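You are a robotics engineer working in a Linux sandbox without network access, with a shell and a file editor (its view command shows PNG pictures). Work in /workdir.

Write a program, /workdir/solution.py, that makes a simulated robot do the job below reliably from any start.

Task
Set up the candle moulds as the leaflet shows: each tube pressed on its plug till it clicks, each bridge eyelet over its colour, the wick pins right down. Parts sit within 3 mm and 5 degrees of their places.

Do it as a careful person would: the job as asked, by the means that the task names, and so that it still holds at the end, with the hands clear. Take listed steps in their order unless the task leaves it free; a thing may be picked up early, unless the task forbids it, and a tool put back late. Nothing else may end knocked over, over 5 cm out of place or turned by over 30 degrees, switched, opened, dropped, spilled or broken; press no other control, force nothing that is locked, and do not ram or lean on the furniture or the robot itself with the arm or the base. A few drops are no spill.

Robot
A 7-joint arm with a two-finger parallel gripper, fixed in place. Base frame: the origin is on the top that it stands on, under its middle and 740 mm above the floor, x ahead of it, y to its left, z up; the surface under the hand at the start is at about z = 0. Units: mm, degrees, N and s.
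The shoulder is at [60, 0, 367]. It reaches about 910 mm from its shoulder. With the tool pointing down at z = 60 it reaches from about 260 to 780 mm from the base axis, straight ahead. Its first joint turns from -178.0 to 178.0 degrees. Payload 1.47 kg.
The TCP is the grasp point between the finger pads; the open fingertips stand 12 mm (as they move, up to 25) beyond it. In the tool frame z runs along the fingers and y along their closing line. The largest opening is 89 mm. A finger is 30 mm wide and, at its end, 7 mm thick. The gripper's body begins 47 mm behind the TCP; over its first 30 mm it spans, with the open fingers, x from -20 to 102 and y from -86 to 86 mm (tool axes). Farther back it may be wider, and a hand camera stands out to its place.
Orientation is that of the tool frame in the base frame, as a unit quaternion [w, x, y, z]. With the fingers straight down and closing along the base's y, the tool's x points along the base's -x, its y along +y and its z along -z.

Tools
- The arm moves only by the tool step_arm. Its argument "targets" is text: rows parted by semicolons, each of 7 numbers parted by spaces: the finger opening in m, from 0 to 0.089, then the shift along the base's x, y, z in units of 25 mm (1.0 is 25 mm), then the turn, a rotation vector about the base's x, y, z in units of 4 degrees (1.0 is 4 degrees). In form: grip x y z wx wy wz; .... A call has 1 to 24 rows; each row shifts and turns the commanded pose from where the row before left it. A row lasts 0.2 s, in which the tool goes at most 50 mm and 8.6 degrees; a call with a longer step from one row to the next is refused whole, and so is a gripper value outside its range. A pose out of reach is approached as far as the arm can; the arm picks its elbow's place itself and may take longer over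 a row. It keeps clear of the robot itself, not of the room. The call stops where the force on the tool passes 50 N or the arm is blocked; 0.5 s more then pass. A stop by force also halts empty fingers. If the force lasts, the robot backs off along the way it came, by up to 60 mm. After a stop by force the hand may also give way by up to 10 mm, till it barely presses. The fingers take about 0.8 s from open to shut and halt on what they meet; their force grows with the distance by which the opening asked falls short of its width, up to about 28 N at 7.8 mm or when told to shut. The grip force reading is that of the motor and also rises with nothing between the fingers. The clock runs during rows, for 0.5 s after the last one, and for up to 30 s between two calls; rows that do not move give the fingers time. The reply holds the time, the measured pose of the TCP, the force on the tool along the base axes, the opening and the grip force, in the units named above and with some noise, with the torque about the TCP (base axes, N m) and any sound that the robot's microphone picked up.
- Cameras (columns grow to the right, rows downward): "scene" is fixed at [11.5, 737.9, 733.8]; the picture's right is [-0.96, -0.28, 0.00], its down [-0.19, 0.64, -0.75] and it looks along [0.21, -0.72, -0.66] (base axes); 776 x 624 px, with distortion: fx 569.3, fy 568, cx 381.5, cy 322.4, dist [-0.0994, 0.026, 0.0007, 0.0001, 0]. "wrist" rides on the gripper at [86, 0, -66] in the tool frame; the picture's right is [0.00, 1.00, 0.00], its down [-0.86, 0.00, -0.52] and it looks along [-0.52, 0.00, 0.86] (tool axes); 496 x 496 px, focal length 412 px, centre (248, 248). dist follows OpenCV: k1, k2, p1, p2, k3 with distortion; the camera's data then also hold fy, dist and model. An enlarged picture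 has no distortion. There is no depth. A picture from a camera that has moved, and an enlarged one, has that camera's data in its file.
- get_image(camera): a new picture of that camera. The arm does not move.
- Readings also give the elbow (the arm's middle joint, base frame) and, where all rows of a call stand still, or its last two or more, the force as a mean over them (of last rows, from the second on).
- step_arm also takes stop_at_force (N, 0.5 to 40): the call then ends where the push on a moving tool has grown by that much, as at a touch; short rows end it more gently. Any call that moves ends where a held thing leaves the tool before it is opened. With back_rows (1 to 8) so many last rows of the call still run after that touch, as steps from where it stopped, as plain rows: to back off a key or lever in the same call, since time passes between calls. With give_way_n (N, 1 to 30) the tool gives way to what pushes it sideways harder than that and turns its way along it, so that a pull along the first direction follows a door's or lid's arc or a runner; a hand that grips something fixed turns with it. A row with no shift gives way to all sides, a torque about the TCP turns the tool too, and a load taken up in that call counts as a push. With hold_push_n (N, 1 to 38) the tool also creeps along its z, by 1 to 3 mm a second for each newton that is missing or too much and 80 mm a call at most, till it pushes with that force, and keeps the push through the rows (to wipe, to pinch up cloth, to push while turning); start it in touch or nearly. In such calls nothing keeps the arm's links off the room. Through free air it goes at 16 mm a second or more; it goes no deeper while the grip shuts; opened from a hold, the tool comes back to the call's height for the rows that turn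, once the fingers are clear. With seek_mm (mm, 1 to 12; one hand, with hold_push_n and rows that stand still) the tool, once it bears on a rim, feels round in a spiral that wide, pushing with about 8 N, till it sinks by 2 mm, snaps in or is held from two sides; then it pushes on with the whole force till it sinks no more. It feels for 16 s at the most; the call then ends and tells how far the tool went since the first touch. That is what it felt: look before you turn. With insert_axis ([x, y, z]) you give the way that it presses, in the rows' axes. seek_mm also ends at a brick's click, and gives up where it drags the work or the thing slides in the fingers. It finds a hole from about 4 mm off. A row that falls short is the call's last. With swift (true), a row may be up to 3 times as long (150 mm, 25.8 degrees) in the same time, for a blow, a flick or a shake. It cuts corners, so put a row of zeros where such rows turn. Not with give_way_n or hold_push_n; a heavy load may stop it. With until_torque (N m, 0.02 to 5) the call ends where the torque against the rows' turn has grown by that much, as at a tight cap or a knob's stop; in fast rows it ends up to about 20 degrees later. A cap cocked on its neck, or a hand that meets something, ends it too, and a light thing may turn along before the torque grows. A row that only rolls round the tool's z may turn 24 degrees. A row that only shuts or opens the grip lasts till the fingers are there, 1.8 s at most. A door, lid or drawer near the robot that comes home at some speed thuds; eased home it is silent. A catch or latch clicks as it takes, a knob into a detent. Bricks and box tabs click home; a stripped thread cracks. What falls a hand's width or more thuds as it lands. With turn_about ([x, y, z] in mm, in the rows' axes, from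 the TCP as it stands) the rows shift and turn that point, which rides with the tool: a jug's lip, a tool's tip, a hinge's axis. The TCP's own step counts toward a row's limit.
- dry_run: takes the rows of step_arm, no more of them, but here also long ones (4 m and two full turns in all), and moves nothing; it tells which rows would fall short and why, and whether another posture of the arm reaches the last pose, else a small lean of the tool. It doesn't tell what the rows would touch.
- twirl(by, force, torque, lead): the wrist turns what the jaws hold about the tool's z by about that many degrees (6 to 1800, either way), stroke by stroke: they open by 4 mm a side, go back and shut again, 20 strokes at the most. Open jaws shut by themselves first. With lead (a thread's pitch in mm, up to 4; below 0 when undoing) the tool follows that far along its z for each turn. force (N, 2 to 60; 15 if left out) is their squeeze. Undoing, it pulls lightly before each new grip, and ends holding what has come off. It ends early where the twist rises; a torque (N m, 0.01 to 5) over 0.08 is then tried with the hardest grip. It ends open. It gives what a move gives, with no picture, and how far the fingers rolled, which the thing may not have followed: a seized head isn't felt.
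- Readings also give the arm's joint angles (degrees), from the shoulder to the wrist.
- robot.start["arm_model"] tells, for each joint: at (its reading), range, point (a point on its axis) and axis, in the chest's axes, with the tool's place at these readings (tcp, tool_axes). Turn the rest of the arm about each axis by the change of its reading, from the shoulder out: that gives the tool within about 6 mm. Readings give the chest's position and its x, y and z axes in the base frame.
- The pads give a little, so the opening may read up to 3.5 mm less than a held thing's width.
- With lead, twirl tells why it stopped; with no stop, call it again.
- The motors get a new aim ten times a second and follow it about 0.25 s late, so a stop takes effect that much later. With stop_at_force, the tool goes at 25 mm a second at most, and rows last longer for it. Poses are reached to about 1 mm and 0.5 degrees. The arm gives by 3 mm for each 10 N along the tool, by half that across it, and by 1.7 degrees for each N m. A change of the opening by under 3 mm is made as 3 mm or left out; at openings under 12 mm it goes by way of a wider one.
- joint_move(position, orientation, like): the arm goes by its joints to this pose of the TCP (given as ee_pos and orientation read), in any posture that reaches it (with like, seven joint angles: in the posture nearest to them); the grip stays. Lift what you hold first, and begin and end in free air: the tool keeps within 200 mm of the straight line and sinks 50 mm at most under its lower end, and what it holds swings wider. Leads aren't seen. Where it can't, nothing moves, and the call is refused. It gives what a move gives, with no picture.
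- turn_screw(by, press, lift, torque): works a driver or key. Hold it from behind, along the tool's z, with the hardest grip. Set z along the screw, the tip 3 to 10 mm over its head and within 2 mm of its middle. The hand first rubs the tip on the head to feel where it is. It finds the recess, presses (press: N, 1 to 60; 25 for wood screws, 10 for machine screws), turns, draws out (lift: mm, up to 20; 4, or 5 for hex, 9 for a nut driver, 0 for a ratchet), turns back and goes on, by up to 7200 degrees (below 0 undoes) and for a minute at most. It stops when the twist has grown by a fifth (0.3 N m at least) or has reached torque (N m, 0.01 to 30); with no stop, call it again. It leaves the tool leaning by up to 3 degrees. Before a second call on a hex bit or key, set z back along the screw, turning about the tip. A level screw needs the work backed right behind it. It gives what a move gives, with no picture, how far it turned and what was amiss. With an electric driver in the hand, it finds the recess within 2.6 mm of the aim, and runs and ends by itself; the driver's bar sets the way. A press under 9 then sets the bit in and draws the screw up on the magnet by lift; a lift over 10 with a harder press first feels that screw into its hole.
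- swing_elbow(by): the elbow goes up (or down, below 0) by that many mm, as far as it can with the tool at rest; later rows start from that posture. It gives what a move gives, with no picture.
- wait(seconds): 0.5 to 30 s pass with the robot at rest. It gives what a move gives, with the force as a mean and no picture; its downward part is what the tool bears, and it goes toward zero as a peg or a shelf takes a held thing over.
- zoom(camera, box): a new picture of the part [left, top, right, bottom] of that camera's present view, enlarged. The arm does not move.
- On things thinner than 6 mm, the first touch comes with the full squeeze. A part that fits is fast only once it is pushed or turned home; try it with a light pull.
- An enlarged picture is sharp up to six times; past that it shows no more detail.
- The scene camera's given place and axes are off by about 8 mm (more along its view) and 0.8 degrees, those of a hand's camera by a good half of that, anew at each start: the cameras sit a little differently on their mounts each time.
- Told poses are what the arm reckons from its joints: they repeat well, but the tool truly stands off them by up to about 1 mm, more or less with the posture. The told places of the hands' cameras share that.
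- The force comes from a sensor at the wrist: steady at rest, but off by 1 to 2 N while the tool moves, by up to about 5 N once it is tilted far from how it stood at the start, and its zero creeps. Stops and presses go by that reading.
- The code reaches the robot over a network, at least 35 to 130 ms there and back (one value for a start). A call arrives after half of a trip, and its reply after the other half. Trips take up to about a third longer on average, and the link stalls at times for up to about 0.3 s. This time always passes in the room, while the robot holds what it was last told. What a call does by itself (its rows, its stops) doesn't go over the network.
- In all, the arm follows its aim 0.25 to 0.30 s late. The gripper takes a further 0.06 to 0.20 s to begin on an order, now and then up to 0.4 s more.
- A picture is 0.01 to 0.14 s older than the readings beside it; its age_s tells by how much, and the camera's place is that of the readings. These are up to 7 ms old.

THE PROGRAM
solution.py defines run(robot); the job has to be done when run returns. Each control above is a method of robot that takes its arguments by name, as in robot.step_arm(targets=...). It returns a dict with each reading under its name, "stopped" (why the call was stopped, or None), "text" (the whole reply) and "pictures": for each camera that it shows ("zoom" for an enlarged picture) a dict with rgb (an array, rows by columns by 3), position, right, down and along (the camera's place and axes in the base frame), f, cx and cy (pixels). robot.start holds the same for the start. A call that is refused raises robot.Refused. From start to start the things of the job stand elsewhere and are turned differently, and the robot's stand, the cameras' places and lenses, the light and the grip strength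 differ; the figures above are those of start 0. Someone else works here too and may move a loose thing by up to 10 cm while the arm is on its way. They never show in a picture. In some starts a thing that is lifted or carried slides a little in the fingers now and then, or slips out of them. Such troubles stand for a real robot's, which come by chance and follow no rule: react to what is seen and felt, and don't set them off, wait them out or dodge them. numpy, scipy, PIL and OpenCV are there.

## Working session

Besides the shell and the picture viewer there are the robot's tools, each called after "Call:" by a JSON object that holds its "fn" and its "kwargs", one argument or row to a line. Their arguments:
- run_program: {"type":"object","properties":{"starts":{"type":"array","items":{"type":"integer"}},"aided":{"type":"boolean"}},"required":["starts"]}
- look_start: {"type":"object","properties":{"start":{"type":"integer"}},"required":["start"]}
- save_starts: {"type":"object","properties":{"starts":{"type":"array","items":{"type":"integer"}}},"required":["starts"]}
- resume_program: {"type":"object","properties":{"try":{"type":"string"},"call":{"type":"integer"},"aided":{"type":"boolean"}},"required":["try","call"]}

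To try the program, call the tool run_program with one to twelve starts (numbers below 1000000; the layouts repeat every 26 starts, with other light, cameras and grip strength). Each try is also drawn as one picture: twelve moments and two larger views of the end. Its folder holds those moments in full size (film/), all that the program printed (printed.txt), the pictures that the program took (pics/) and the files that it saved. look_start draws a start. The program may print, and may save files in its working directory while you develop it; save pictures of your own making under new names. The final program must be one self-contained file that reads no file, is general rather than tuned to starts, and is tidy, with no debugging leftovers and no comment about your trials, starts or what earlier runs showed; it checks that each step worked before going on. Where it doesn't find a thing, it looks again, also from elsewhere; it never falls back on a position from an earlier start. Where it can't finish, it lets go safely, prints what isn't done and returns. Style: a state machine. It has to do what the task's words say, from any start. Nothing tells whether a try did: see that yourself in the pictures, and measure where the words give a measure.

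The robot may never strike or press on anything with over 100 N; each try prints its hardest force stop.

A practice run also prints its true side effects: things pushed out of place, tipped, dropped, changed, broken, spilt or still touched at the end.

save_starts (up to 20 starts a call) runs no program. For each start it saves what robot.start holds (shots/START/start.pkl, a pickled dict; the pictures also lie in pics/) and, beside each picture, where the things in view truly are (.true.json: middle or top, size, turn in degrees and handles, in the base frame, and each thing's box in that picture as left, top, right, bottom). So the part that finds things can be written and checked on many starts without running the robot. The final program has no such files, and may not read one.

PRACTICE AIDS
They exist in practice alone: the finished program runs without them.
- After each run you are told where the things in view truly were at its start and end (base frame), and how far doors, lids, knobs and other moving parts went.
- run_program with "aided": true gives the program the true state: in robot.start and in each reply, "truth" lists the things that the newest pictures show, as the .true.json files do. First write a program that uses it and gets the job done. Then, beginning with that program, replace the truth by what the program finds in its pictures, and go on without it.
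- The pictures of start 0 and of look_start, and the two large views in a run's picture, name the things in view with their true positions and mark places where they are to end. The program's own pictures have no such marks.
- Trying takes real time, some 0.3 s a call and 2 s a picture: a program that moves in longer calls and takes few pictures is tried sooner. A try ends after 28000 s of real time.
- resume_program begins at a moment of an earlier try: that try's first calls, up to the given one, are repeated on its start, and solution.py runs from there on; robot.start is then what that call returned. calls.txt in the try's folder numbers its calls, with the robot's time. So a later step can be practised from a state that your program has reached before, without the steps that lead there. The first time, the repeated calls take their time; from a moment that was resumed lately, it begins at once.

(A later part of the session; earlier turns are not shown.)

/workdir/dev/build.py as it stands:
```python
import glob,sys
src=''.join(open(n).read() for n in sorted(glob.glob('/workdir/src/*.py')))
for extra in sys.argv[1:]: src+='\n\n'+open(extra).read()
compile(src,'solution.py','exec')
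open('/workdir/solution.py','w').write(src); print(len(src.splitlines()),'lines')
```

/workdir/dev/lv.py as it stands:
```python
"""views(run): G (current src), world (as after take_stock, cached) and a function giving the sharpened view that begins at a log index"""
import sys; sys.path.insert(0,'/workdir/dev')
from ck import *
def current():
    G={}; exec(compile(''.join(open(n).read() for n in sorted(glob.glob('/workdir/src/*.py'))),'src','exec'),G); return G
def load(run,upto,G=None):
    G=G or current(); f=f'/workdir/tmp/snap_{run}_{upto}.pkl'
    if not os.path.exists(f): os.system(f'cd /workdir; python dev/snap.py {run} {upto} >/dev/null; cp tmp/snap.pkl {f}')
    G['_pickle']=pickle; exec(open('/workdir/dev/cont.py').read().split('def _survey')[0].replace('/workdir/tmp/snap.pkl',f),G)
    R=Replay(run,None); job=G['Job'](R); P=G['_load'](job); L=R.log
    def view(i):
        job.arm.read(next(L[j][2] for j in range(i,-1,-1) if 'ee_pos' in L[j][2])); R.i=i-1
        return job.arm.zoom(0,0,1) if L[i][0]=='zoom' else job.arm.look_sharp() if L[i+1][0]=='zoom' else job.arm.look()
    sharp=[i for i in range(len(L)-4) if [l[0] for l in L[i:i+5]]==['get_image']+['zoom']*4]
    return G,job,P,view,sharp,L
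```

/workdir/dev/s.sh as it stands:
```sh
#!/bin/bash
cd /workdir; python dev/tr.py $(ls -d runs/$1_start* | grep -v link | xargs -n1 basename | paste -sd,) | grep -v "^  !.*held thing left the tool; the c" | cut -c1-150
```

Call:
{"fn": "run_program", "kwargs": {
  "starts": [1000,1002,1003,1004],
  "aided": true
}}

```text
start 1000: the program ran to its end; ended at 1103 s after 734 calls; force stops 0; side effects: none; picture: runs/048_start1000/film.png
truly, at the start (base frame, mm): candle mould stand middle [315.0, -68.0, 62.0], turned -138.0 degrees; red mould plug middle [403.0, 170.0, 19.0], turned -135.0 degrees; wick pin middle [123.0, -195.0, 63.0], turned -135.0 degrees; yellow mould plug middle [419.0, 97.0, 19.0], turned 28.0 degrees; wick pin middle [80.0, -237.0, 63.0], turned -135.0 degrees; teal mould plug middle [509.0, 64.0, 19.0], turned -135.0 degrees; slim mould tube middle [447.0, 256.0, 24.0], turned -126.0 degrees; middle mould tube middle [527.0, 186.0, 28.0], turned -85.0 degrees; stout mould tube middle [607.0, 72.0, 29.0], turned -52.0 degrees; leaflet middle [481.0, -224.0, 133.0], turned -135.0 degrees; teal t-shirt middle [54.0, -497.0, 30.0], its own corners (two of the hem, then the upper outer ends) [[5.0, -471.0, 1.0], [58.0, -435.0, 1.0], [109.0, -417.0, 1.0], [73.0, -541.0, 1.0]], the middle of its top edge [82.0, -453.0, 33.0], 21% lying open; pin board middle [57.0, -212.0, 27.0], turned -135.0 degrees
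truly, at the end (base frame, mm): candle mould stand middle [315.0, -68.0, 62.0], turned -138.0 degrees; red mould plug middle [368.0, -22.0, 31.0], turned -168.0 degrees; wick pin middle [368.0, -21.0, 80.0], turned -141.0 degrees; yellow mould plug middle [320.0, -64.0, 31.0], turned 38.0 degrees; wick pin middle [320.0, -64.0, 80.0], turned -137.0 degrees; teal mould plug middle [265.0, -112.0, 31.0], turned 161.0 degrees; wick pin middle [266.0, -112.0, 80.0], turned -138.0 degrees; pin bridge middle [316.0, -68.0, 113.0], turned -138.0 degrees; slim mould tube middle [368.0, -22.0, 69.0], turned 53.0 degrees; middle mould tube middle [320.0, -64.0, 69.0], turned 112.0 degrees; stout mould tube middle [265.0, -112.0, 69.0], turned -144.0 degrees; tube board middle [491.0, 145.0, 4.0], turned -135.0 degrees; leaflet middle [481.0, -224.0, 133.0], turned -135.0 degrees; pin board middle [56.0, -212.0, 27.0], turned -135.0 degrees
The candle moulds are set up.

start 1002: the program ran to its end; ended at 1119 s after 775 calls; force stops 0; side effects: none; picture: runs/048_start1002/film.png
truly, at the start (base frame, mm): candle mould stand middle [277.0, 6.0, 62.0], turned -88.0 degrees; red mould plug middle [173.0, 149.0, 16.0], turned -120.0 degrees; wick pin middle [184.0, -251.0, 63.0], turned -81.0 degrees; yellow mould plug middle [252.0, 216.0, 19.0], turned 8.0 degrees; wick pin middle [193.0, -310.0, 63.0], turned -81.0 degrees; teal mould plug middle [359.0, 204.0, 19.0], turned 89.0 degrees; wick pin middle [203.0, -369.0, 63.0], turned -81.0 degrees; pin bridge middle [125.0, -320.0, 21.0], turned -81.0 degrees; middle mould tube middle [253.0, 293.0, 28.0], turned -126.0 degrees; stout mould tube middle [344.0, 298.0, 32.0], turned 169.0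 degrees; pin board middle [159.0, -315.0, 27.0], turned -81.0 degrees; leaflet middle [485.0, -84.0, 133.0], turned -96.0 degrees; teal t-shirt middle [390.0, -513.0, 30.0], its own corners (two of the hem, then the upper outer ends) [[336.0, -529.0, 1.0], [349.0, -467.0, 1.0], [372.0, -417.0, 1.0], [435.0, -531.0, 1.0]], the middle of its top edge [378.0, -462.0, 33.0], 21% lying open
truly, at the end (base frame, mm): candle mould stand middle [277.0, 6.0, 62.0], turned -88.0 degrees; red mould plug middle [275.0, 76.0, 31.0], turned -172.0 degrees; wick pin middle [276.0, 76.0, 80.0], turned -72.0 degrees; yellow mould plug middle [277.0, 12.0, 31.0], turned 11.0 degrees; wick pin middle [278.0, 12.0, 80.0], turned 33.0 degrees; teal mould plug middle [281.0, -60.0, 31.0], turned -59.0 degrees; wick pin middle [281.0, -60.0, 80.0], turned -72.0 degrees; pin bridge middle [278.0, 6.0, 113.0], turned -88.0 degrees; slim mould tube middle [275.0, 76.0, 69.0], turned 104.0 degrees; middle mould tube middle [277.0, 12.0, 69.0], turned -68.0 degrees; stout mould tube middle [281.0, -60.0, 69.0], turned -63.0 degrees; pin board middle [159.0, -315.0, 27.0], turned -81.0 degrees; leaflet middle [485.0, -84.0, 133.0], turned -96.0 degrees; tube board middle [245.0, 250.0, 4.0], turned -90.0 degrees
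The candle moulds are set up.

start 1003: the program ran to its end; ended at 996 s after 680 calls; force stops 0; side effects: none; picture: runs/048_start1003/film.png
truly, at the start (base frame, mm): candle mould stand middle [326.0, -69.0, 62.0], turned -138.0 degrees; red mould plug middle [376.0, 191.0, 19.0], turned -21.0 degrees; wick pin middle [123.0, -195.0, 63.0], turned -135.0 degrees; yellow mould plug middle [425.0, 97.0, 19.0], turned -149.0 degrees; wick pin middle [80.0, -237.0, 63.0], turned -135.0 degrees; teal mould plug middle [542.0, 37.0, 19.0], turned 94.0 degrees; wick pin middle [38.0, -279.0, 63.0], turned -135.0 degrees; pin bridge middle [32.0, -187.0, 21.0], turned -135.0 degrees; slim mould tube middle [446.0, 198.0, 24.0], turned -106.0 degrees; middle mould tube middle [519.0, 215.0, 28.0], turned -111.0 degrees; stout mould tube middle [593.0, 134.0, 32.0], turned -9.0 degrees; leaflet middle [491.0, -223.0, 133.0], turned -135.0 degrees; teal t-shirt middle [54.0, -497.0, 30.0], its own corners (two of the hem, then the upper outer ends) [[5.0, -471.0, 1.0], [58.0, -435.0, 1.0], [109.0, -417.0, 1.0], [73.0, -541.0, 1.0]], the middle of its top edge [82.0, -453.0, 33.0], 21% lying open; pin board middle [57.0, -212.0, 27.0], turned -135.0 degrees
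truly, at the end (base frame, mm): candle mould stand middle [326.0, -69.0, 62.0], turned -138.0 degrees; red mould plug middle [379.0, -23.0, 31.0], turned -29.0 degrees; wick pin middle [379.0, -23.0, 80.0], turned -140.0 degrees; yellow mould plug middle [330.0, -66.0, 31.0], turned 178.0 degrees; wick pin middle [331.0, -66.0, 80.0], turned -138.0 degrees; teal mould plug middle [276.0, -113.0, 31.0], turned 91.0 degrees; wick pin middle [277.0, -114.0, 80.0], turned -138.0 degrees; pin bridge middle [326.0, -70.0, 113.0], turned -138.0 degrees; slim mould tube middle [379.0, -23.0, 69.0], turned 31.0 degrees; middle mould tube middle [330.0, -66.0, 69.0], turned 23.0 degrees; stout mould tube middle [276.0, -113.0, 69.0], turned -12.0 degrees; tube board middle [491.0, 145.0, 4.0], turned -135.0 degrees; leaflet middle [491.0, -223.0, 133.0], turned -135.0 degrees; pin board middle [56.0, -212.0, 27.0], turned -135.0 degrees
The candle moulds are set up.

start 1004: the program ran to its end; ended at 1236 s after 821 calls; force stops 0; side effects: none; picture: runs/048_start1004/film.png
truly, at the start (base frame, mm): candle mould stand middle [279.0, -88.0, 62.0], turned -136.0 degrees; red mould plug middle [324.0, 146.0, 19.0], turned 54.0 degrees; wick pin middle [88.0, -230.0, 63.0], turned -136.0 degrees; yellow mould plug middle [402.0, 133.0, 19.0], turned -166.0 degrees; wick pin middle [45.0, -272.0, 63.0], turned -136.0 degrees; teal mould plug middle [479.0, 22.0, 19.0], turned -118.0 degrees; wick pin middle [2.0, -313.0, 63.0], turned -136.0 degrees; pin bridge middle [-3.0, -221.0, 21.0], turned -136.0 degrees; slim mould tube middle [385.0, 209.0, 24.0], turned -67.0 degrees; middle mould tube middle [520.0, 155.0, 28.0], turned -156.0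 degrees; stout mould tube middle [589.0, -16.0, 24.0], turned 89.0 degrees; leaflet middle [449.0, -235.0, 133.0], turned -138.0 degrees
truly, at the end (base frame, mm): candle mould stand middle [279.0, -88.0, 62.0], turned -136.0 degrees; red mould plug middle [331.0, -41.0, 31.0], turned 53.0 degrees; wick pin middle [331.0, -41.0, 80.0], turned -137.0 degrees; yellow mould plug middle [284.0, -84.0, 31.0], turned 83.0 degrees; wick pin middle [284.0, -85.0, 80.0], turned -136.0 degrees; teal mould plug middle [232.0, -134.0, 31.0], turned 75.0 degrees; wick pin middle [232.0, -134.0, 80.0], turned -136.0 degrees; pin bridge middle [280.0, -89.0, 113.0], turned -136.0 degrees; slim mould tube middle [331.0, -41.0, 69.0], turned 129.0 degrees; middle mould tube middle [284.0, -84.0, 69.0], turned -81.0 degrees; stout mould tube middle [232.0, -134.0, 69.0], turned 87.0 degrees; tube board middle [462.0, 130.0, 4.0], turned -135.0 degrees; leaflet middle [447.0, -235.0, 133.0], turned -138.0 degrees; pin board middle [21.0, -246.0, 27.0], turned -136.0 degrees
The candle moulds are set up.
```

```bash
cd /workdir; n=$(ls runs | tail -1 | cut -c1-3); dev/s.sh $n 2>&1 | cut -c1-190 | head -50
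```

```text
== 048_start1000
    ~108 stout mould  [607, 72, 29]->[622, 82, 29] tilt 99 hand 226 (107)
    ~109 stout mould  [622, 82, 29]->[619, 80, 29] tilt 99 hand 242 (108)
371 564s reach teal tube TROUBLE the teal tube is not where it should be [0.19 d[-2.0,-0.1,-1.2] r2.1] [0.45 d[5.7,7.2,1.5] r5.0]
380 589s search teal tube
FINAL  red:1,0 yel:1,0 tea:1,0 sli:1,0 mid:1,0 sto:1,0 pin:1,0 pin:1,-1 pin:1,-1 pin:0,-1/1
end 1103s real 1429s calls 735
== 048_start1002
208 321s take red plug park open=34.9 lean=42
FINAL  red:0,0 yel:0,0 tea:2,0 sli:0,0 mid:0,0 sto:2,0 pin:1,0 pin:1,-1 pin:1,-1 pin:2,-1
end 1118s real 1453s calls 776
== 048_start1003
FINAL  red:1,0 yel:1,0 tea:1,0 sli:1,0 mid:1,0 sto:1,0 pin:1,0 pin:1,-1 pin:1,-1 pin:1,-1
end 996s real 1332s calls 681
== 048_start1004
102 173s take red tube park open=31.3 lean=15
155 249s take yellow plu open=38.9 lean=0 TROUBLE the fingers did not get the yellow plug
    ~157 yellow mould [402, 133, 19]->[448, 109, 19] tilt 0 hand 90 (156)
168 276s search yellow plu
FINAL  red:2,0 yel:1,0 tea:1,0 sli:2,0 mid:1,0 sto:1,0 pin:1,0 pin:2,-1 pin:1,-1 pin:1,-1
end 1236s real 1599s calls 822
```

```bash
cd /workdir && python dev/lint.py | head && python dev/build.py | head && wc solution.py && head -60 solution.py && grep -n "open(\|import \|truth\|start 0\|trial" solution.py | head -30
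```

```text
2352 lines
  2352  13772 115156 solution.py
"""Sets up the candle moulds: plugs, tubes, bridge and wick pins, in the leaflet's order.

Units are mm, degrees and N, in the robot's base frame unless a name says otherwise.
"""
import collections
import contextlib
import copy
import itertools

import cv2
import numpy as np
from scipy import fft, ndimage
from scipy.spatial.transform import Rotation

# ---------------------------------------------------------------- geometry

EX, EY, EZ = np.eye(3)


class Trouble(Exception):
    """A step did not work."""


def norm(v):
    return np.linalg.norm(v, axis=-1)


def unit(v):
    v = np.asarray(v, float)
    return v / np.maximum(norm(v)[..., None], 1e-12)


def dot(a, b):
    return (a * b).sum(-1)


def wrap(angle):
    return (angle + 180.0) % 360.0 - 180.0


def angle_between(a, b):
    return np.degrees(np.arccos(np.clip(dot(unit(a), unit(b)), -1, 1)))


def bearing(v):
    return np.degrees(np.arctan2(v[..., 1], v[..., 0]))


def heading(angle):
    a = np.radians(angle)
    return np.stack([np.cos(a), np.sin(a), np.zeros_like(a)], -1)


def pose(position=(0, 0, 0), axes=None):
    """A 4x4 pose, or an array of them."""
    position = np.asarray(position, float)
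    axes = np.eye(3) if axes is None else np.asarray(axes, float)
    out = np.zeros(np.broadcast_shapes(position.shape[:-1], axes.shape[:-2]) + (4, 4))
    out[..., :3, :3], out[..., :3, 3], out[..., 3, 3] = axes, position, 1
    return out
5:import collections
6:import contextlib
7:import copy
8:import itertools
10:import cv2
11:import numpy as np
12:from scipy import fft, ndimage
13:from scipy.spatial.transform import Rotation
```

Call:
{"fn": "run_program", "kwargs": {
  "starts": [1005,1006,1007,1008,1009]
}}

```text
start 1005: the program ran to its end; ended at 1035 s after 683 calls; force stops 0; side effects: none; picture: runs/049_start1005/film.png
truly, at the start (base frame, mm): candle mould stand middle [310.0, 233.0, 62.0], turned -95.0 degrees; red mould plug middle [187.0, 424.0, 19.0], turned 160.0 degrees; wick pin middle [257.0, 0.0, 63.0], turned -86.0 degrees; yellow mould plug middle [290.0, 455.0, 19.0], turned -90.0 degrees; wick pin middle [262.0, -60.0, 63.0], turned -86.0 degrees; teal mould plug middle [399.0, 457.0, 19.0], turned 3.0 degrees; wick pin middle [266.0, -120.0, 63.0], turned -86.0 degrees; pin bridge middle [192.0, -64.0, 21.0], turned -86.0 degrees; slim mould tube middle [189.0, 513.0, 24.0], turned -94.0 degrees; middle mould tube middle [290.0, 545.0, 43.0], turned -90.0 degrees; stout mould tube middle [391.0, 560.0, 32.0], turned -137.0 degrees; tube board middle [295.0, 500.0, 4.0], turned -90.0 degrees; leaflet middle [542.0, 178.0, 133.0], turned -90.0 degrees
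truly, at the end (base frame, mm): candle mould stand middle [310.0, 233.0, 62.0], turned -95.0 degrees; red mould plug middle [316.0, 303.0, 31.0], turned 157.0 degrees; wick pin middle [316.0, 303.0, 80.0], turned -94.0 degrees; yellow mould plug middle [311.0, 239.0, 31.0], turned -95.0 degrees; wick pin middle [311.0, 239.0, 80.0], turned -94.0 degrees; teal mould plug middle [305.0, 167.0, 31.0], turned 28.0 degrees; wick pin middle [305.0, 167.0, 80.0], turned -80.0 degrees; pin bridge middle [311.0, 233.0, 113.0], turned -95.0 degrees; slim mould tube middle [316.0, 303.0, 69.0], turned 74.0 degrees; middle mould tube middle [311.0, 239.0, 69.0], turned -52.0 degrees; stout mould tube middle [305.0, 167.0, 69.0], turned -68.0 degrees; pin board middle [227.0, -62.0, 27.0], turned -86.0 degrees; tube board middle [295.0, 500.0, 4.0], turned -90.0 degrees; leaflet middle [542.0, 178.0, 133.0], turned -90.0 degrees
Setback: the teal tube has slid in the fingers
The candle moulds are set up.

start 1006: the program ran to its end; ended at 999 s after 692 calls; force stops 0; side effects: none; picture: runs/049_start1006/film.png
truly, at the start (base frame, mm): candle mould stand middle [275.0, 85.0, 62.0], turned -90.0 degrees; red mould plug middle [119.0, 297.0, 16.0], turned -164.0 degrees; wick pin middle [225.0, -151.0, 63.0], turned -90.0 degrees; yellow mould plug middle [226.0, 264.0, 19.0], turned 152.0 degrees; wick pin middle [225.0, -211.0, 63.0], turned -90.0 degrees; teal mould plug middle [301.0, 302.0, 19.0], turned 95.0 degrees; wick pin middle [225.0, -271.0, 63.0], turned -90.0 degrees; pin bridge middle [155.0, -210.0, 21.0], turned -90.0 degrees; slim mould tube middle [181.0, 377.0, 24.0], turned -75.0 degrees; middle mould tube middle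 [240.0, 395.0, 43.0], turned -90.0 degrees; stout mould tube middle [315.0, 395.0, 43.0], turned -90.0 degrees; leaflet middle [485.0, 103.0, 133.0], turned -90.0 degrees; tube board middle [245.0, 350.0, 4.0], turned -90.0 degrees
truly, at the end (base frame, mm): candle mould stand middle [275.0, 85.0, 62.0], turned -90.0 degrees; red mould plug middle [274.0, 155.0, 31.0], turned 45.0 degrees; wick pin middle [273.0, 155.0, 80.0], turned -89.0 degrees; yellow mould plug middle [275.0, 91.0, 31.0], turned 137.0 degrees; wick pin middle [274.0, 91.0, 80.0], turned -89.0 degrees; teal mould plug middle [275.0, 19.0, 31.0], turned 96.0 degrees; wick pin middle [275.0, 19.0, 80.0], turned -134.0 degrees; pin bridge middle [274.0, 85.0, 113.0], turned -90.0 degrees; slim mould tube middle [274.0, 155.0, 69.0], turned 80.0 degrees; middle mould tube middle [275.0, 91.0, 69.0], turned -89.0 degrees; stout mould tube middle [275.0, 19.0, 69.0], turned -93.0 degrees; tube board middle [245.0, 350.0, 4.0], turned -90.0 degrees; leaflet middle [485.0, 103.0, 133.0], turned -90.0 degrees; pin board middle [190.0, -210.0, 27.0], turned -90.0 degrees
Setback: the bridge has slid in the fingers
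The candle moulds are set up.

start 1007: the program ran to its end; ended at 1491 s after 1086 calls; force stops 0; side effects: none; picture: runs/049_start1007/film.png
truly, at the start (base frame, mm): candle mould stand middle [322.0, -59.0, 62.0], turned -129.0 degrees; red mould plug middle [358.0, 160.0, 19.0], turned 122.0 degrees; wick pin middle [123.0, -195.0, 63.0], turned -135.0 degrees; yellow mould plug middle [456.0, 117.0, 19.0], turned -135.0 degrees; wick pin middle [80.0, -237.0, 63.0], turned -135.0 degrees; teal mould plug middle [535.0, 27.0, 19.0], turned 29.0 degrees; wick pin middle [38.0, -279.0, 63.0], turned -135.0 degrees; pin bridge middle [32.0, -187.0, 21.0], turned -135.0 degrees; slim mould tube middle [437.0, 236.0, 24.0], turned -107.0 degrees; middle mould tube middle [552.0, 169.0, 28.0], turned -154.0 degrees; stout mould tube middle [586.0, 93.0, 32.0], turned 117.0 degrees; leaflet middle [491.0, -223.0, 133.0], turned -135.0 degrees
truly, at the end (base frame, mm): candle mould stand middle [322.0, -59.0, 62.0], turned -129.0 degrees; red mould plug middle [367.0, -5.0, 31.0], turned 174.0 degrees; wick pin middle [366.0, -4.0, 80.0], turned -148.0 degrees; yellow mould plug middle [326.0, -53.0, 31.0], turned -54.0 degrees; wick pin middle [326.0, -54.0, 80.0], turned -129.0 degrees; teal mould plug middle [281.0, -110.0, 31.0], turned 34.0 degrees; wick pin middle [280.0, -110.0, 80.0], turned -144.0 degrees; pin bridge middle [322.0, -59.0, 113.0], turned -129.0 degrees; slim mould tube middle [367.0, -5.0, 69.0], turned 62.0 degrees; middle mould tube middle [326.0, -53.0, 69.0], turned 139.0 degrees; stout mould tube middle [281.0, -110.0, 69.0], turned 114.0 degrees; leaflet middle [491.0, -223.0, 133.0], turned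 -135.0 degrees; tube board middle [491.0, 145.0, 4.0], turned -135.0 degrees
Setback: the arm stopped on its way: stopped in row 8: the held thing left the tool; the commanded pose is now the measured one
Setback: the teal tube has slid in the fingers
Setback: the arm stopped on its way: stopped in row 5: the held thing left the tool; the commanded pose is now the measured one
Setback: the arm stopped on its way: stopped in row 8: the held thing left the tool; the commanded pose is now the measured one
Setback: the arm stopped on its way: stopped in row 21: the held thing left the tool; the commanded pose is now the measured one
The candle moulds are set up.

start 1008: the program ran to its end; ended at 1265 s after 892 calls; force stops 0; side effects: none; picture: runs/049_start1008/film.png
truly, at the start (base frame, mm): candle mould stand middle [319.0, -57.0, 62.0], turned -142.0 degrees; red mould plug middle [434.0, 164.0, 19.0], turned 150.0 degrees; wick pin middle [123.0, -195.0, 63.0], turned -135.0 degrees; yellow mould plug middle [490.0, 106.0, 19.0], turned -69.0 degrees; wick pin middle [80.0, -237.0, 63.0], turned -135.0 degrees; teal mould plug middle [535.0, 38.0, 19.0], turned -47.0 degrees; wick pin middle [38.0, -279.0, 63.0], turned -135.0 degrees; pin bridge middle [32.0, -187.0, 21.0], turned -135.0 degrees; slim mould tube middle [417.0, 240.0, 24.0], turned -114.0 degrees; middle mould tube middle [522.0, 201.0, 28.0], turned -136.0 degrees; stout mould tube middle [581.0, 139.0, 32.0], turned -137.0 degrees; tube board middle [489.0, 154.0, 4.0], turned -134.0 degrees; leaflet middle [490.0, -217.0, 133.0], turned -136.0 degrees
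truly, at the end (base frame, mm): candle mould stand middle [319.0, -57.0, 62.0], turned -142.0 degrees; red mould plug middle [375.0, -14.0, 31.0], turned 137.0 degrees; wick pin middle [375.0, -15.0, 80.0], turned -113.0 degrees; yellow mould plug middle [324.0, -54.0, 31.0], turned -151.0 degrees; wick pin middle [324.0, -54.0, 80.0], turned -128.0 degrees; teal mould plug middle [267.0, -98.0, 31.0], turned -39.0 degrees; wick pin middle [267.0, -98.0, 80.0], turned -128.0 degrees; pin bridge middle [319.0, -58.0, 113.0], turned -142.0 degrees; slim mould tube middle [375.0, -14.0, 69.0], turned 123.0 degrees; middle mould tube middle [324.0, -54.0, 69.0], turned -3.0 degrees; stout mould tube middle [267.0, -98.0, 69.0], turned -2.0 degrees; leaflet middle [490.0, -217.0, 133.0], turned -136.0 degrees; tube board middle [489.0, 154.0, 4.0], turned -134.0 degrees; pin board middle [57.0, -212.0, 27.0], turned -135.0 degrees
The candle moulds are set up.

start 1009: the program ran to its end; ended at 992 s after 672 calls; force stops 0; side effects: none; picture: runs/049_start1009/film.png
truly, at the start (base frame, mm): candle mould stand middle [459.0, 73.0, 62.0], turned -69.0 degrees; red mould plug middle [580.0, 254.0, 19.0], turned -168.0 degrees; wick pin middle [241.0, -98.0, 63.0], turned -129.0 degrees; yellow mould plug middle [598.0, 187.0, 19.0], turned -135.0 degrees; wick pin middle [203.0, -145.0, 63.0], turned -129.0 degrees; teal mould plug middle [683.0, 90.0, 17.0], turned 126.0 degrees; wick pin middle [165.0, -191.0, 63.0], turned -129.0 degrees; pin bridge middle [150.0, -101.0, 21.0], turned -129.0 degrees; slim mould tube middle [608.0, 304.0, 43.0], turned -135.0 degrees; middle mould tube middle [660.0, 218.0, 28.0], turned -145.0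 degrees; stout mould tube middle [707.0, 170.0, 32.0], turned -29.0 degrees; leaflet middle [568.0, -196.0, 133.0], turned -138.0 degrees; pin board middle [177.0, -123.0, 27.0], turned -129.0 degrees
truly, at the end (base frame, mm): candle mould stand middle [459.0, 73.0, 62.0], turned -69.0 degrees; red mould plug middle [433.0, 138.0, 31.0], turned -116.0 degrees; wick pin middle [433.0, 138.0, 80.0], turned -39.0 degrees; yellow mould plug middle [457.0, 79.0, 31.0], turned -129.0 degrees; wick pin middle [456.0, 78.0, 80.0], turned -69.0 degrees; teal mould plug middle [482.0, 12.0, 31.0], turned 133.0 degrees; wick pin middle [483.0, 12.0, 80.0], turned -128.0 degrees; pin bridge middle [459.0, 73.0, 113.0], turned -69.0 degrees; slim mould tube middle [433.0, 138.0, 69.0], turned -94.0 degrees; middle mould tube middle [457.0, 79.0, 69.0], turned 3.0 degrees; stout mould tube middle [482.0, 12.0, 69.0], turned 120.0 degrees; tube board middle [633.0, 216.0, 4.0], turned -135.0 degrees; pin board middle [177.0, -123.0, 27.0], turned -129.0 degrees; leaflet middle [568.0, -196.0, 133.0], turned -138.0 degrees
The candle moulds are set up.
```

View /workdir/runs/049_start1007/film.png

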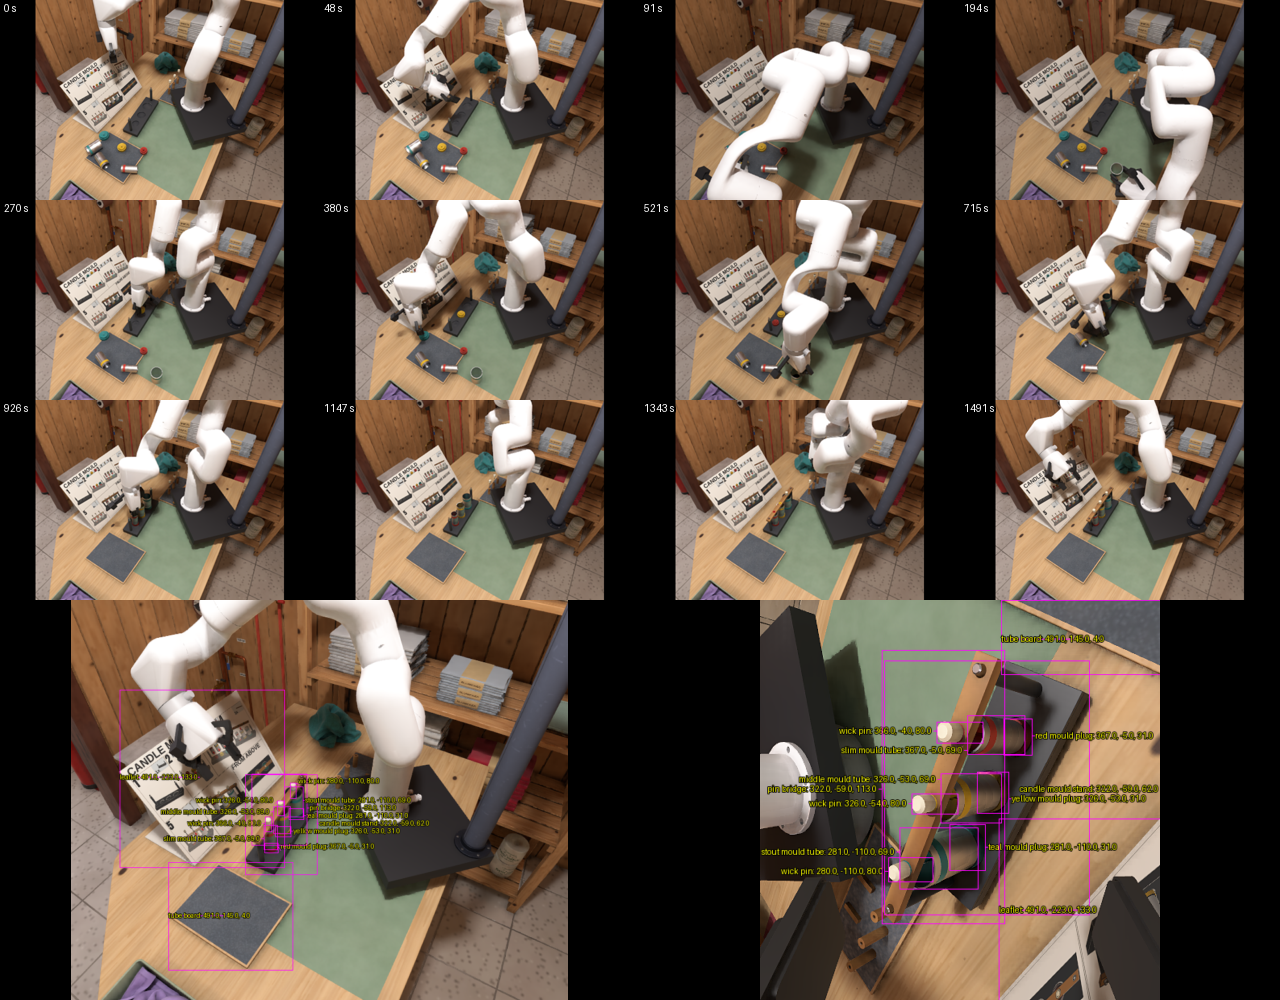

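Call:
{"fn": "run_program", "kwargs": {
  "starts": [1010,1011,1012,1013,1014]
}}

```text
start 1010: the program ran to its end; ended at 1292 s after 879 calls; force stops 0; side effects: none; picture: runs/050_start1010/film.png
truly, at the start (base frame, mm): candle mould stand middle [323.0, -62.0, 62.0], turned -86.0 degrees; red mould plug middle [174.0, 119.0, 17.0], turned -103.0 degrees; wick pin middle [265.0, -296.0, 63.0], turned -85.0 degrees; yellow mould plug middle [281.0, 116.0, 19.0], turned 175.0 degrees; wick pin middle [270.0, -355.0, 63.0], turned -85.0 degrees; teal mould plug middle [398.0, 143.0, 19.0], turned 135.0 degrees; wick pin middle [274.0, -415.0, 63.0], turned -85.0 degrees; pin bridge middle [200.0, -360.0, 21.0], turned -85.0 degrees; slim mould tube middle [237.0, 231.0, 24.0], turned -31.0 degrees; middle mould tube middle [314.0, 181.0, 28.0], turned -106.0 degrees; stout mould tube middle [407.0, 231.0, 32.0], turned -60.0 degrees; pin board middle [235.0, -357.0, 27.0], turned -85.0 degrees; leaflet middle [556.0, -75.0, 133.0], turned -88.0 degrees; teal t-shirt middle [440.0, -563.0, 30.0], its own corners (two of the hem, then the upper outer ends) [[386.0, -579.0, 1.0], [399.0, -517.0, 1.0], [422.0, -467.0, 1.0], [485.0, -580.0, 1.0]], the middle of its top edge [428.0, -512.0, 33.0], 21% lying open
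truly, at the end (base frame, mm): candle mould stand middle [323.0, -62.0, 62.0], turned -86.0 degrees; red mould plug middle [319.0, 7.0, 31.0], turned -69.0 degrees; wick pin middle [319.0, 7.0, 80.0], turned -86.0 degrees; yellow mould plug middle [323.0, -57.0, 31.0], turned 89.0 degrees; wick pin middle [323.0, -56.0, 80.0], turned -87.0 degrees; teal mould plug middle [327.0, -129.0, 31.0], turned 4.0 degrees; wick pin middle [327.0, -128.0, 80.0], turned -86.0 degrees; pin bridge middle [323.0, -63.0, 113.0], turned -86.0 degrees; slim mould tube middle [319.0, 7.0, 69.0], turned 82.0 degrees; middle mould tube middle [323.0, -57.0, 69.0], turned 45.0 degrees; stout mould tube middle [327.0, -129.0, 69.0], turned 124.0 degrees; tube board middle [295.0, 200.0, 4.0], turned -90.0 degrees; leaflet middle [556.0, -75.0, 133.0], turned -88.0 degrees; purple towel middle [261.0, 471.0, 28.0], its own corners [[201.0, 527.0, 55.0], [168.0, 418.0, 33.0], [318.0, 408.0, 38.0], [352.0, 524.0, 8.0]], 18% lying open; green linen box middle [260.0, 470.0, 35.0], turned -90.0 degrees
Setback: the hand met something on its way to the red tube
The candle moulds are set up.

start 1011: the program ran to its end; ended at 1395 s after 967 calls; force stops 0; side effects: none; picture: runs/050_start1011/film.png
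truly, at the start (base frame, mm): candle mould stand middle [269.0, -94.0, 62.0], turned -89.0 degrees; red mould plug middle [191.0, 116.0, 19.0], turned 176.0 degrees; wick pin middle [210.0, -340.0, 63.0], turned -87.0 degrees; yellow mould plug middle [246.0, 112.0, 19.0], turned -89.0 degrees; wick pin middle [213.0, -400.0, 63.0], turned -87.0 degrees; teal mould plug middle [358.0, 52.0, 16.0], turned 174.0 degrees; wick pin middle [217.0, -460.0, 63.0], turned -87.0 degrees; pin bridge middle [144.0, -404.0, 21.0], turned -87.0 degrees; slim mould tube middle [190.0, 172.0, 24.0], turned -63.0 degrees; middle mould tube middle [244.0, 202.0, 43.0], turned -89.0 degrees; stout mould tube middle [335.0, 141.0, 32.0], turned -84.0 degrees; leaflet middle [505.0, -191.0, 133.0], turned -90.0 degrees; tube board middle [250.0, 157.0, 4.0], turned -89.0 degrees
truly, at the end (base frame, mm): candle mould stand middle [269.0, -94.0, 62.0], turned -89.0 degrees; red mould plug middle [268.0, -24.0, 31.0], turned 167.0 degrees; wick pin middle [268.0, -25.0, 80.0], turned 0.0 degrees; yellow mould plug middle [270.0, -88.0, 31.0], turned -88.0 degrees; wick pin middle [269.0, -89.0, 80.0], turned -89.0 degrees; teal mould plug middle [270.0, -160.0, 31.0], turned -140.0 degrees; wick pin middle [270.0, -161.0, 80.0], turned -50.0 degrees; pin bridge middle [269.0, -94.0, 113.0], turned -89.0 degrees; slim mould tube middle [268.0, -24.0, 69.0], turned 80.0 degrees; middle mould tube middle [270.0, -88.0, 69.0], turned -103.0 degrees; stout mould tube middle [270.0, -160.0, 69.0], turned -65.0 degrees; leaflet middle [505.0, -191.0, 133.0], turned -90.0 degrees; pin board middle [179.0, -402.0, 27.0], turned -87.0 degrees; teal t-shirt middle [390.0, -613.0, 30.0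], its own corners (two of the hem, then the upper outer ends) [[336.0, -629.0, 1.0], [349.0, -567.0, 1.0], [372.0, -517.0, 1.0], [435.0, -631.0, 1.0]], the middle of its top edge [378.0, -562.0, 33.0], 21% lying open; tube board middle [250.0, 157.0, 4.0], turned -89.0 degrees
Setback: the arm stopped on its way: stopped in row 4: the held thing left the tool; the commanded pose is now the measured one
Setback: the arm stopped on its way: stopped in row 8: the held thing left the tool; the commanded pose is now the measured one
Setback: the wick pin (teal) has slid in the fingers
The candle moulds are set up.

start 1012: the program ran to its end; ended at 1165 s after 792 calls; force stops 0; side effects: none; picture: runs/050_start1012/film.png
truly, at the start (base frame, mm): candle mould stand middle [267.0, -12.0, 62.0], turned -104.0 degrees; red mould plug middle [163.0, 166.0, 19.0], turned -177.0 degrees; wick pin middle [225.0, -251.0, 63.0], turned -90.0 degrees; yellow mould plug middle [228.0, 179.0, 19.0], turned 129.0 degrees; wick pin middle [225.0, -311.0, 63.0], turned -90.0 degrees; teal mould plug middle [308.0, 211.0, 19.0], turned 85.0 degrees; wick pin middle [225.0, -371.0, 63.0], turned -90.0 degrees; pin bridge middle [155.0, -310.0, 21.0], turned -90.0 degrees; slim mould tube middle [164.0, 271.0, 24.0], turned -20.0 degrees; middle mould tube middle [240.0, 295.0, 43.0], turned -90.0 degrees; stout mould tube middle [342.0, 306.0, 32.0], turned -120.0 degrees; pin board middle [190.0, -310.0, 27.0], turned -90.0 degrees; leaflet middle [498.0, -74.0, 133.0], turned -92.0 degrees; teal t-shirt middle [390.0, -513.0, 30.0], its own corners (two of the hem, then the upper outer ends) [[336.0, -529.0, 1.0], [349.0, -467.0, 1.0], [372.0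, -417.0, 1.0], [435.0, -531.0, 1.0]], the middle of its top edge [378.0, -462.0, 33.0], 21% lying open
truly, at the end (base frame, mm): candle mould stand middle [267.0, -12.0, 62.0], turned -104.0 degrees; red mould plug middle [285.0, 56.0, 31.0], turned -115.0 degrees; wick pin middle [285.0, 56.0, 80.0], turned -89.0 degrees; yellow mould plug middle [269.0, -6.0, 31.0], turned 130.0 degrees; wick pin middle [269.0, -5.0, 80.0], turned 13.0 degrees; teal mould plug middle [251.0, -76.0, 31.0], turned 92.0 degrees; wick pin middle [251.0, -75.0, 80.0], turned -89.0 degrees; pin bridge middle [267.0, -11.0, 113.0], turned -104.0 degrees; slim mould tube middle [285.0, 56.0, 69.0], turned 68.0 degrees; middle mould tube middle [269.0, -6.0, 69.0], turned -119.0 degrees; stout mould tube middle [251.0, -76.0, 69.0], turned -10.0 degrees; pin board middle [190.0, -310.0, 27.0], turned -90.0 degrees; leaflet middle [498.0, -74.0, 133.0], turned -92.0 degrees
Setback: the fingers did not get the teal plug
Setback: the bridge has slid in the fingers
The candle moulds are set up.

start 1013: the program ran to its end; ended at 1110 s after 748 calls; force stops 0; side effects: none; picture: runs/050_start1013/film.png
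truly, at the start (base frame, mm): candle mould stand middle [308.0, 241.0, 62.0], turned -2.0 degrees; red mould plug middle [174.0, 432.0, 17.0], turned -162.0 degrees; wick pin middle [245.0, 5.0, 63.0], turned -83.0 degrees; yellow mould plug middle [290.0, 455.0, 19.0], turned -90.0 degrees; wick pin middle [253.0, -54.0, 63.0], turned -83.0 degrees; teal mould plug middle [386.0, 430.0, 19.0], turned 60.0 degrees; wick pin middle [261.0, -114.0, 63.0], turned -83.0 degrees; pin bridge middle [184.0, -62.0, 21.0], turned -83.0 degrees; slim mould tube middle [219.0, 508.0, 24.0], turned 9.0 degrees; middle mould tube middle [272.0, 536.0, 28.0], turned -9.0 degrees; stout mould tube middle [527.0, 486.0, 24.0], turned 149.0 degrees; leaflet middle [555.0, 240.0, 133.0], turned -90.0 degrees; tube board middle [295.0, 500.0, 4.0], turned -90.0 degrees
truly, at the end (base frame, mm): candle mould stand middle [308.0, 241.0, 62.0], turned -2.0 degrees; red mould plug middle [238.0, 245.0, 31.0], turned 175.0 degrees; wick pin middle [237.0, 244.0, 80.0], turned -78.0 degrees; yellow mould plug middle [302.0, 242.0, 31.0], turned -93.0 degrees; wick pin middle [301.0, 241.0, 80.0], turned -79.0 degrees; teal mould plug middle [373.0, 239.0, 31.0], turned -2.0 degrees; wick pin middle [373.0, 239.0, 80.0], turned -77.0 degrees; pin bridge middle [307.0, 242.0, 113.0], turned -2.0 degrees; slim mould tube middle [238.0, 245.0, 69.0], turned 77.0 degrees; middle mould tube middle [302.0, 242.0, 69.0], turned 112.0 degrees; stout mould tube middle [373.0, 239.0, 69.0], turned -66.0 degrees; pin board middle [219.0, -58.0, 27.0], turned -83.0 degrees; leaflet middle [632.0, 219.0, 133.0], turned -96.0 degrees; teal t-shirt middle [440.0, -263.0, 30.0], its own corners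 (two of the hem, then the upper outer ends) [[386.0, -279.0, 1.0], [399.0, -217.0, 1.0], [422.0, -167.0, 1.0], [485.0, -280.0, 1.0]], the middle of its top edge [428.0, -212.0, 33.0], 21% lying open
The candle moulds are set up.

start 1014: the program ran to its end; ended at 1054 s after 726 calls; force stops 0; side effects: none; picture: runs/050_start1014/film.png
truly, at the start (base frame, mm): candle mould stand middle [283.0, 79.0, 62.0], turned -73.0 degrees; red mould plug middle [119.0, 319.0, 16.0], turned -142.0 degrees; wick pin middle [225.0, -151.0, 63.0], turned -90.0 degrees; yellow mould plug middle [243.0, 290.0, 19.0], turned 171.0 degrees; wick pin middle [225.0, -211.0, 63.0], turned -90.0 degrees; teal mould plug middle [315.0, 305.0, 19.0], turned -90.0 degrees; wick pin middle [225.0, -271.0, 63.0], turned -90.0 degrees; slim mould tube middle [179.0, 406.0, 24.0], turned -96.0 degrees; middle mould tube middle [240.0, 395.0, 43.0], turned -90.0 degrees; stout mould tube middle [306.0, 411.0, 32.0], turned -66.0 degrees; tube board middle [245.0, 350.0, 4.0], turned -90.0 degrees; leaflet middle [492.0, 106.0, 133.0], turned -94.0 degrees; purple towel middle [211.0, 621.0, 28.0], its own corners [[150.0, 677.0, 55.0], [118.0, 568.0, 33.0], [268.0, 558.0, 38.0], [302.0, 674.0, 8.0]], 18% lying open; green linen box middle [210.0, 620.0, 35.0], turned -90.0 degrees
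truly, at the end (base frame, mm): candle mould stand middle [283.0, 79.0, 62.0], turned -73.0 degrees; red mould plug middle [262.0, 146.0, 31.0], turned -71.0 degrees; wick pin middle [262.0, 145.0, 80.0], turned -88.0 degrees; yellow mould plug middle [282.0, 85.0, 31.0], turned 175.0 degrees; wick pin middle [281.0, 84.0, 80.0], turned -85.0 degrees; teal mould plug middle [303.0, 17.0, 31.0], turned 141.0 degrees; wick pin middle [302.0, 16.0, 80.0], turned -96.0 degrees; pin bridge middle [283.0, 78.0, 113.0], turned -73.0 degrees; slim mould tube middle [262.0, 146.0, 69.0], turned 118.0 degrees; middle mould tube middle [282.0, 85.0, 69.0], turned -87.0 degrees; stout mould tube middle [303.0, 17.0, 69.0], turned 117.0 degrees; pin board middle [190.0, -210.0, 27.0], turned -90.0 degrees; leaflet middle [492.0, 106.0, 133.0], turned -94.0 degrees; teal t-shirt middle [390.0, -413.0, 30.0], its own corners (two of the hem, then the upper outer ends) [[336.0, -429.0, 1.0], [349.0, -367.0, 1.0], [372.0, -317.0, 1.0], [435.0, -431.0, 1.0]], the middle of its top edge [378.0, -362.0, 33.0], 21% lying open
Setback: the yellow tube is not where it should be
The candle moulds are set up.
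```

View /workdir/runs/050_start1013/film.png

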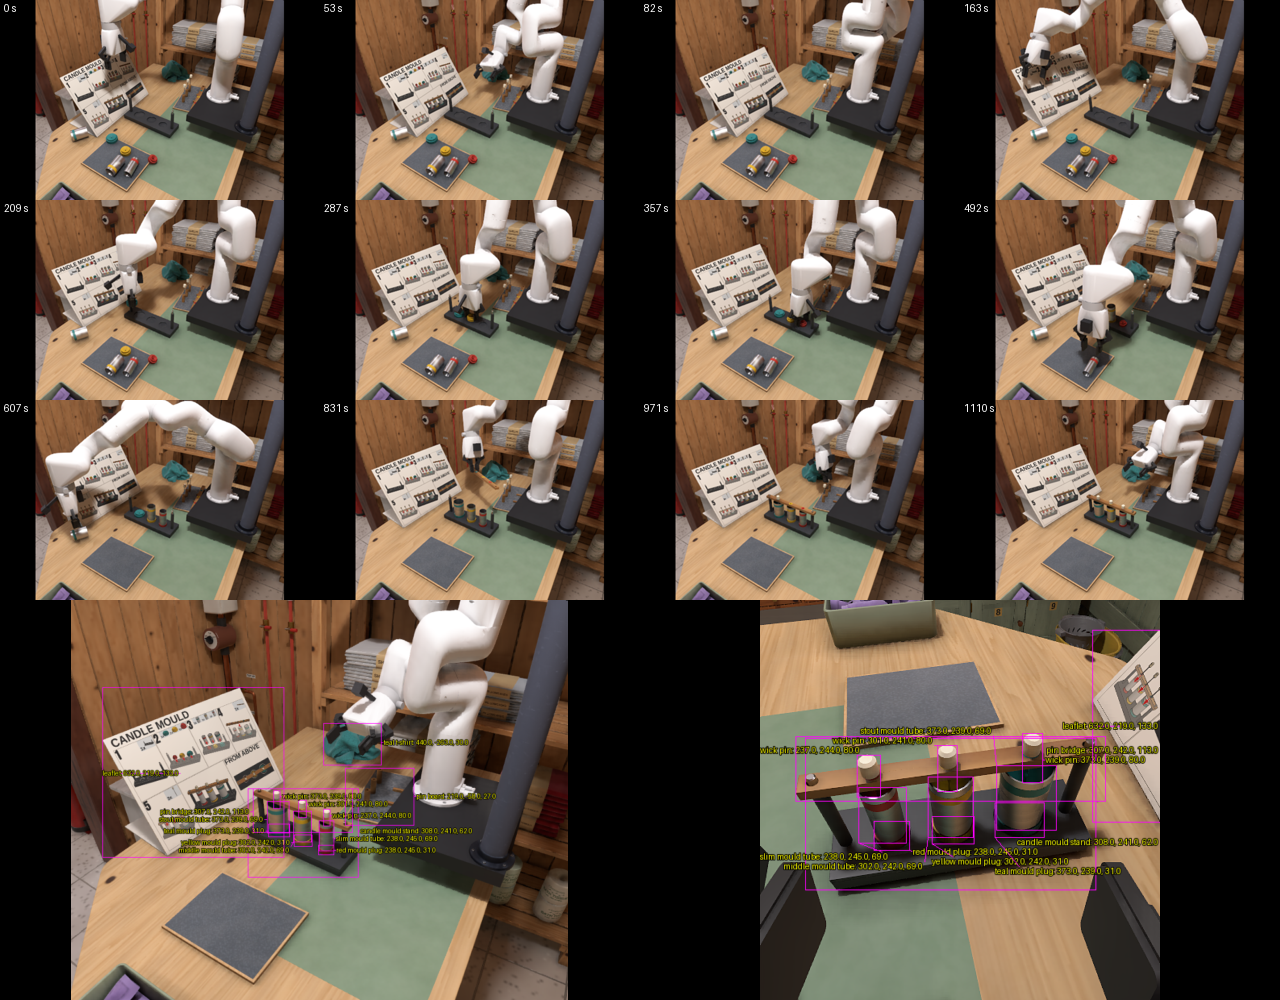

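```bash
cd /workdir && ls runs/050_start1013 | head && ls runs/050_start1013/film | head -20 && ls runs/050_start1013/pics | wc -l && ls runs/050_start1013/pics | grep -c scene && head -5 runs/050_start1013/calls.txt | cut -c1-200; cat runs/050_start1013/printed.txt | head; sed -n 1,40p dev/sv.py
```

```text
calls.txt
film
film.png
pics
printed.txt
solution.py
00_0s.png
01_53s.png
02_82s.png
03_163s.png
04_209s.png
05_287s.png
06_357s.png
07_492s.png
08_607s.png
09_831s.png
10_971s.png
11_1110s.png
264
2
1 1.7 s step_arm
2 5.3 s joint_move
3 6.9 s wait
4 7.0 s get_image
5 8.2 s joint_move
The candle moulds are set up.
"""survey views from saved pictures, and true furniture by layout"""
import sys,json; sys.path.insert(0,'/workdir/dev')
from lv import *
G=current(); globals().update({k:v for k,v in G.items() if not k.startswith('__') and k!='run'})
def pic(f,mount=None,opening=88.9,slack=5.0):
    p=json.load(open(f[:-4]+'.json')); p['rgb']=cv2.imread(f)[:,:,::-1]; v=View(p,mount)
    tool=v.told@inverse(CAMERA_IN_TOOL); v.screens=[s.placed(tool,slack) for s in finger_solids(opening)]+ROBOT_BASE; return v
def files(run,kind='wrist'): return [f for f in sorted(glob.glob(folder(run)+f'/pics/*{kind}.png'),key=lambda f:int(os.path.basename(f).split('_')[0])) if '/000_' not in f]
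def survey(run): return [pic(f) for f in files(run)[:5]]
def layouts():
    f='/workdir/tmp/furniture.pkl'
    if not os.path.exists(f):
        D={}
        for l in sorted(glob.glob('/workdir/runs/0[34]*/log.pkl')):
            run=l.split('/')[-2]; T=truths(getlog(run),100); d=D.setdefault(int(run.split('start')[1])%26,{})
            for n,tn in (('stand','candle mould stand'),('tube board',)*2,('pin board',)*2,('leaflet',)*2):
                if tn in T: d.setdefault(n,flat(*T[tn]['centre'][:2],0,T[tn]['yaw'])@pose((0,-97.5*(n=='leaflet'),0)))
        pickle.dump(D,open(f,'wb'))
    return pickle.load(open(f,'rb'))
RUNS=[d.split('/')[-1] for d in sorted(glob.glob('/workdir/runs/0[3-9]*_start*')) if d.split('/')[-1][:3]>='034' and d.split('/')[-1][:3] not in('037','041','042','043','044','045') and glob.glob(d+'/pics/*wrist.png')]
```

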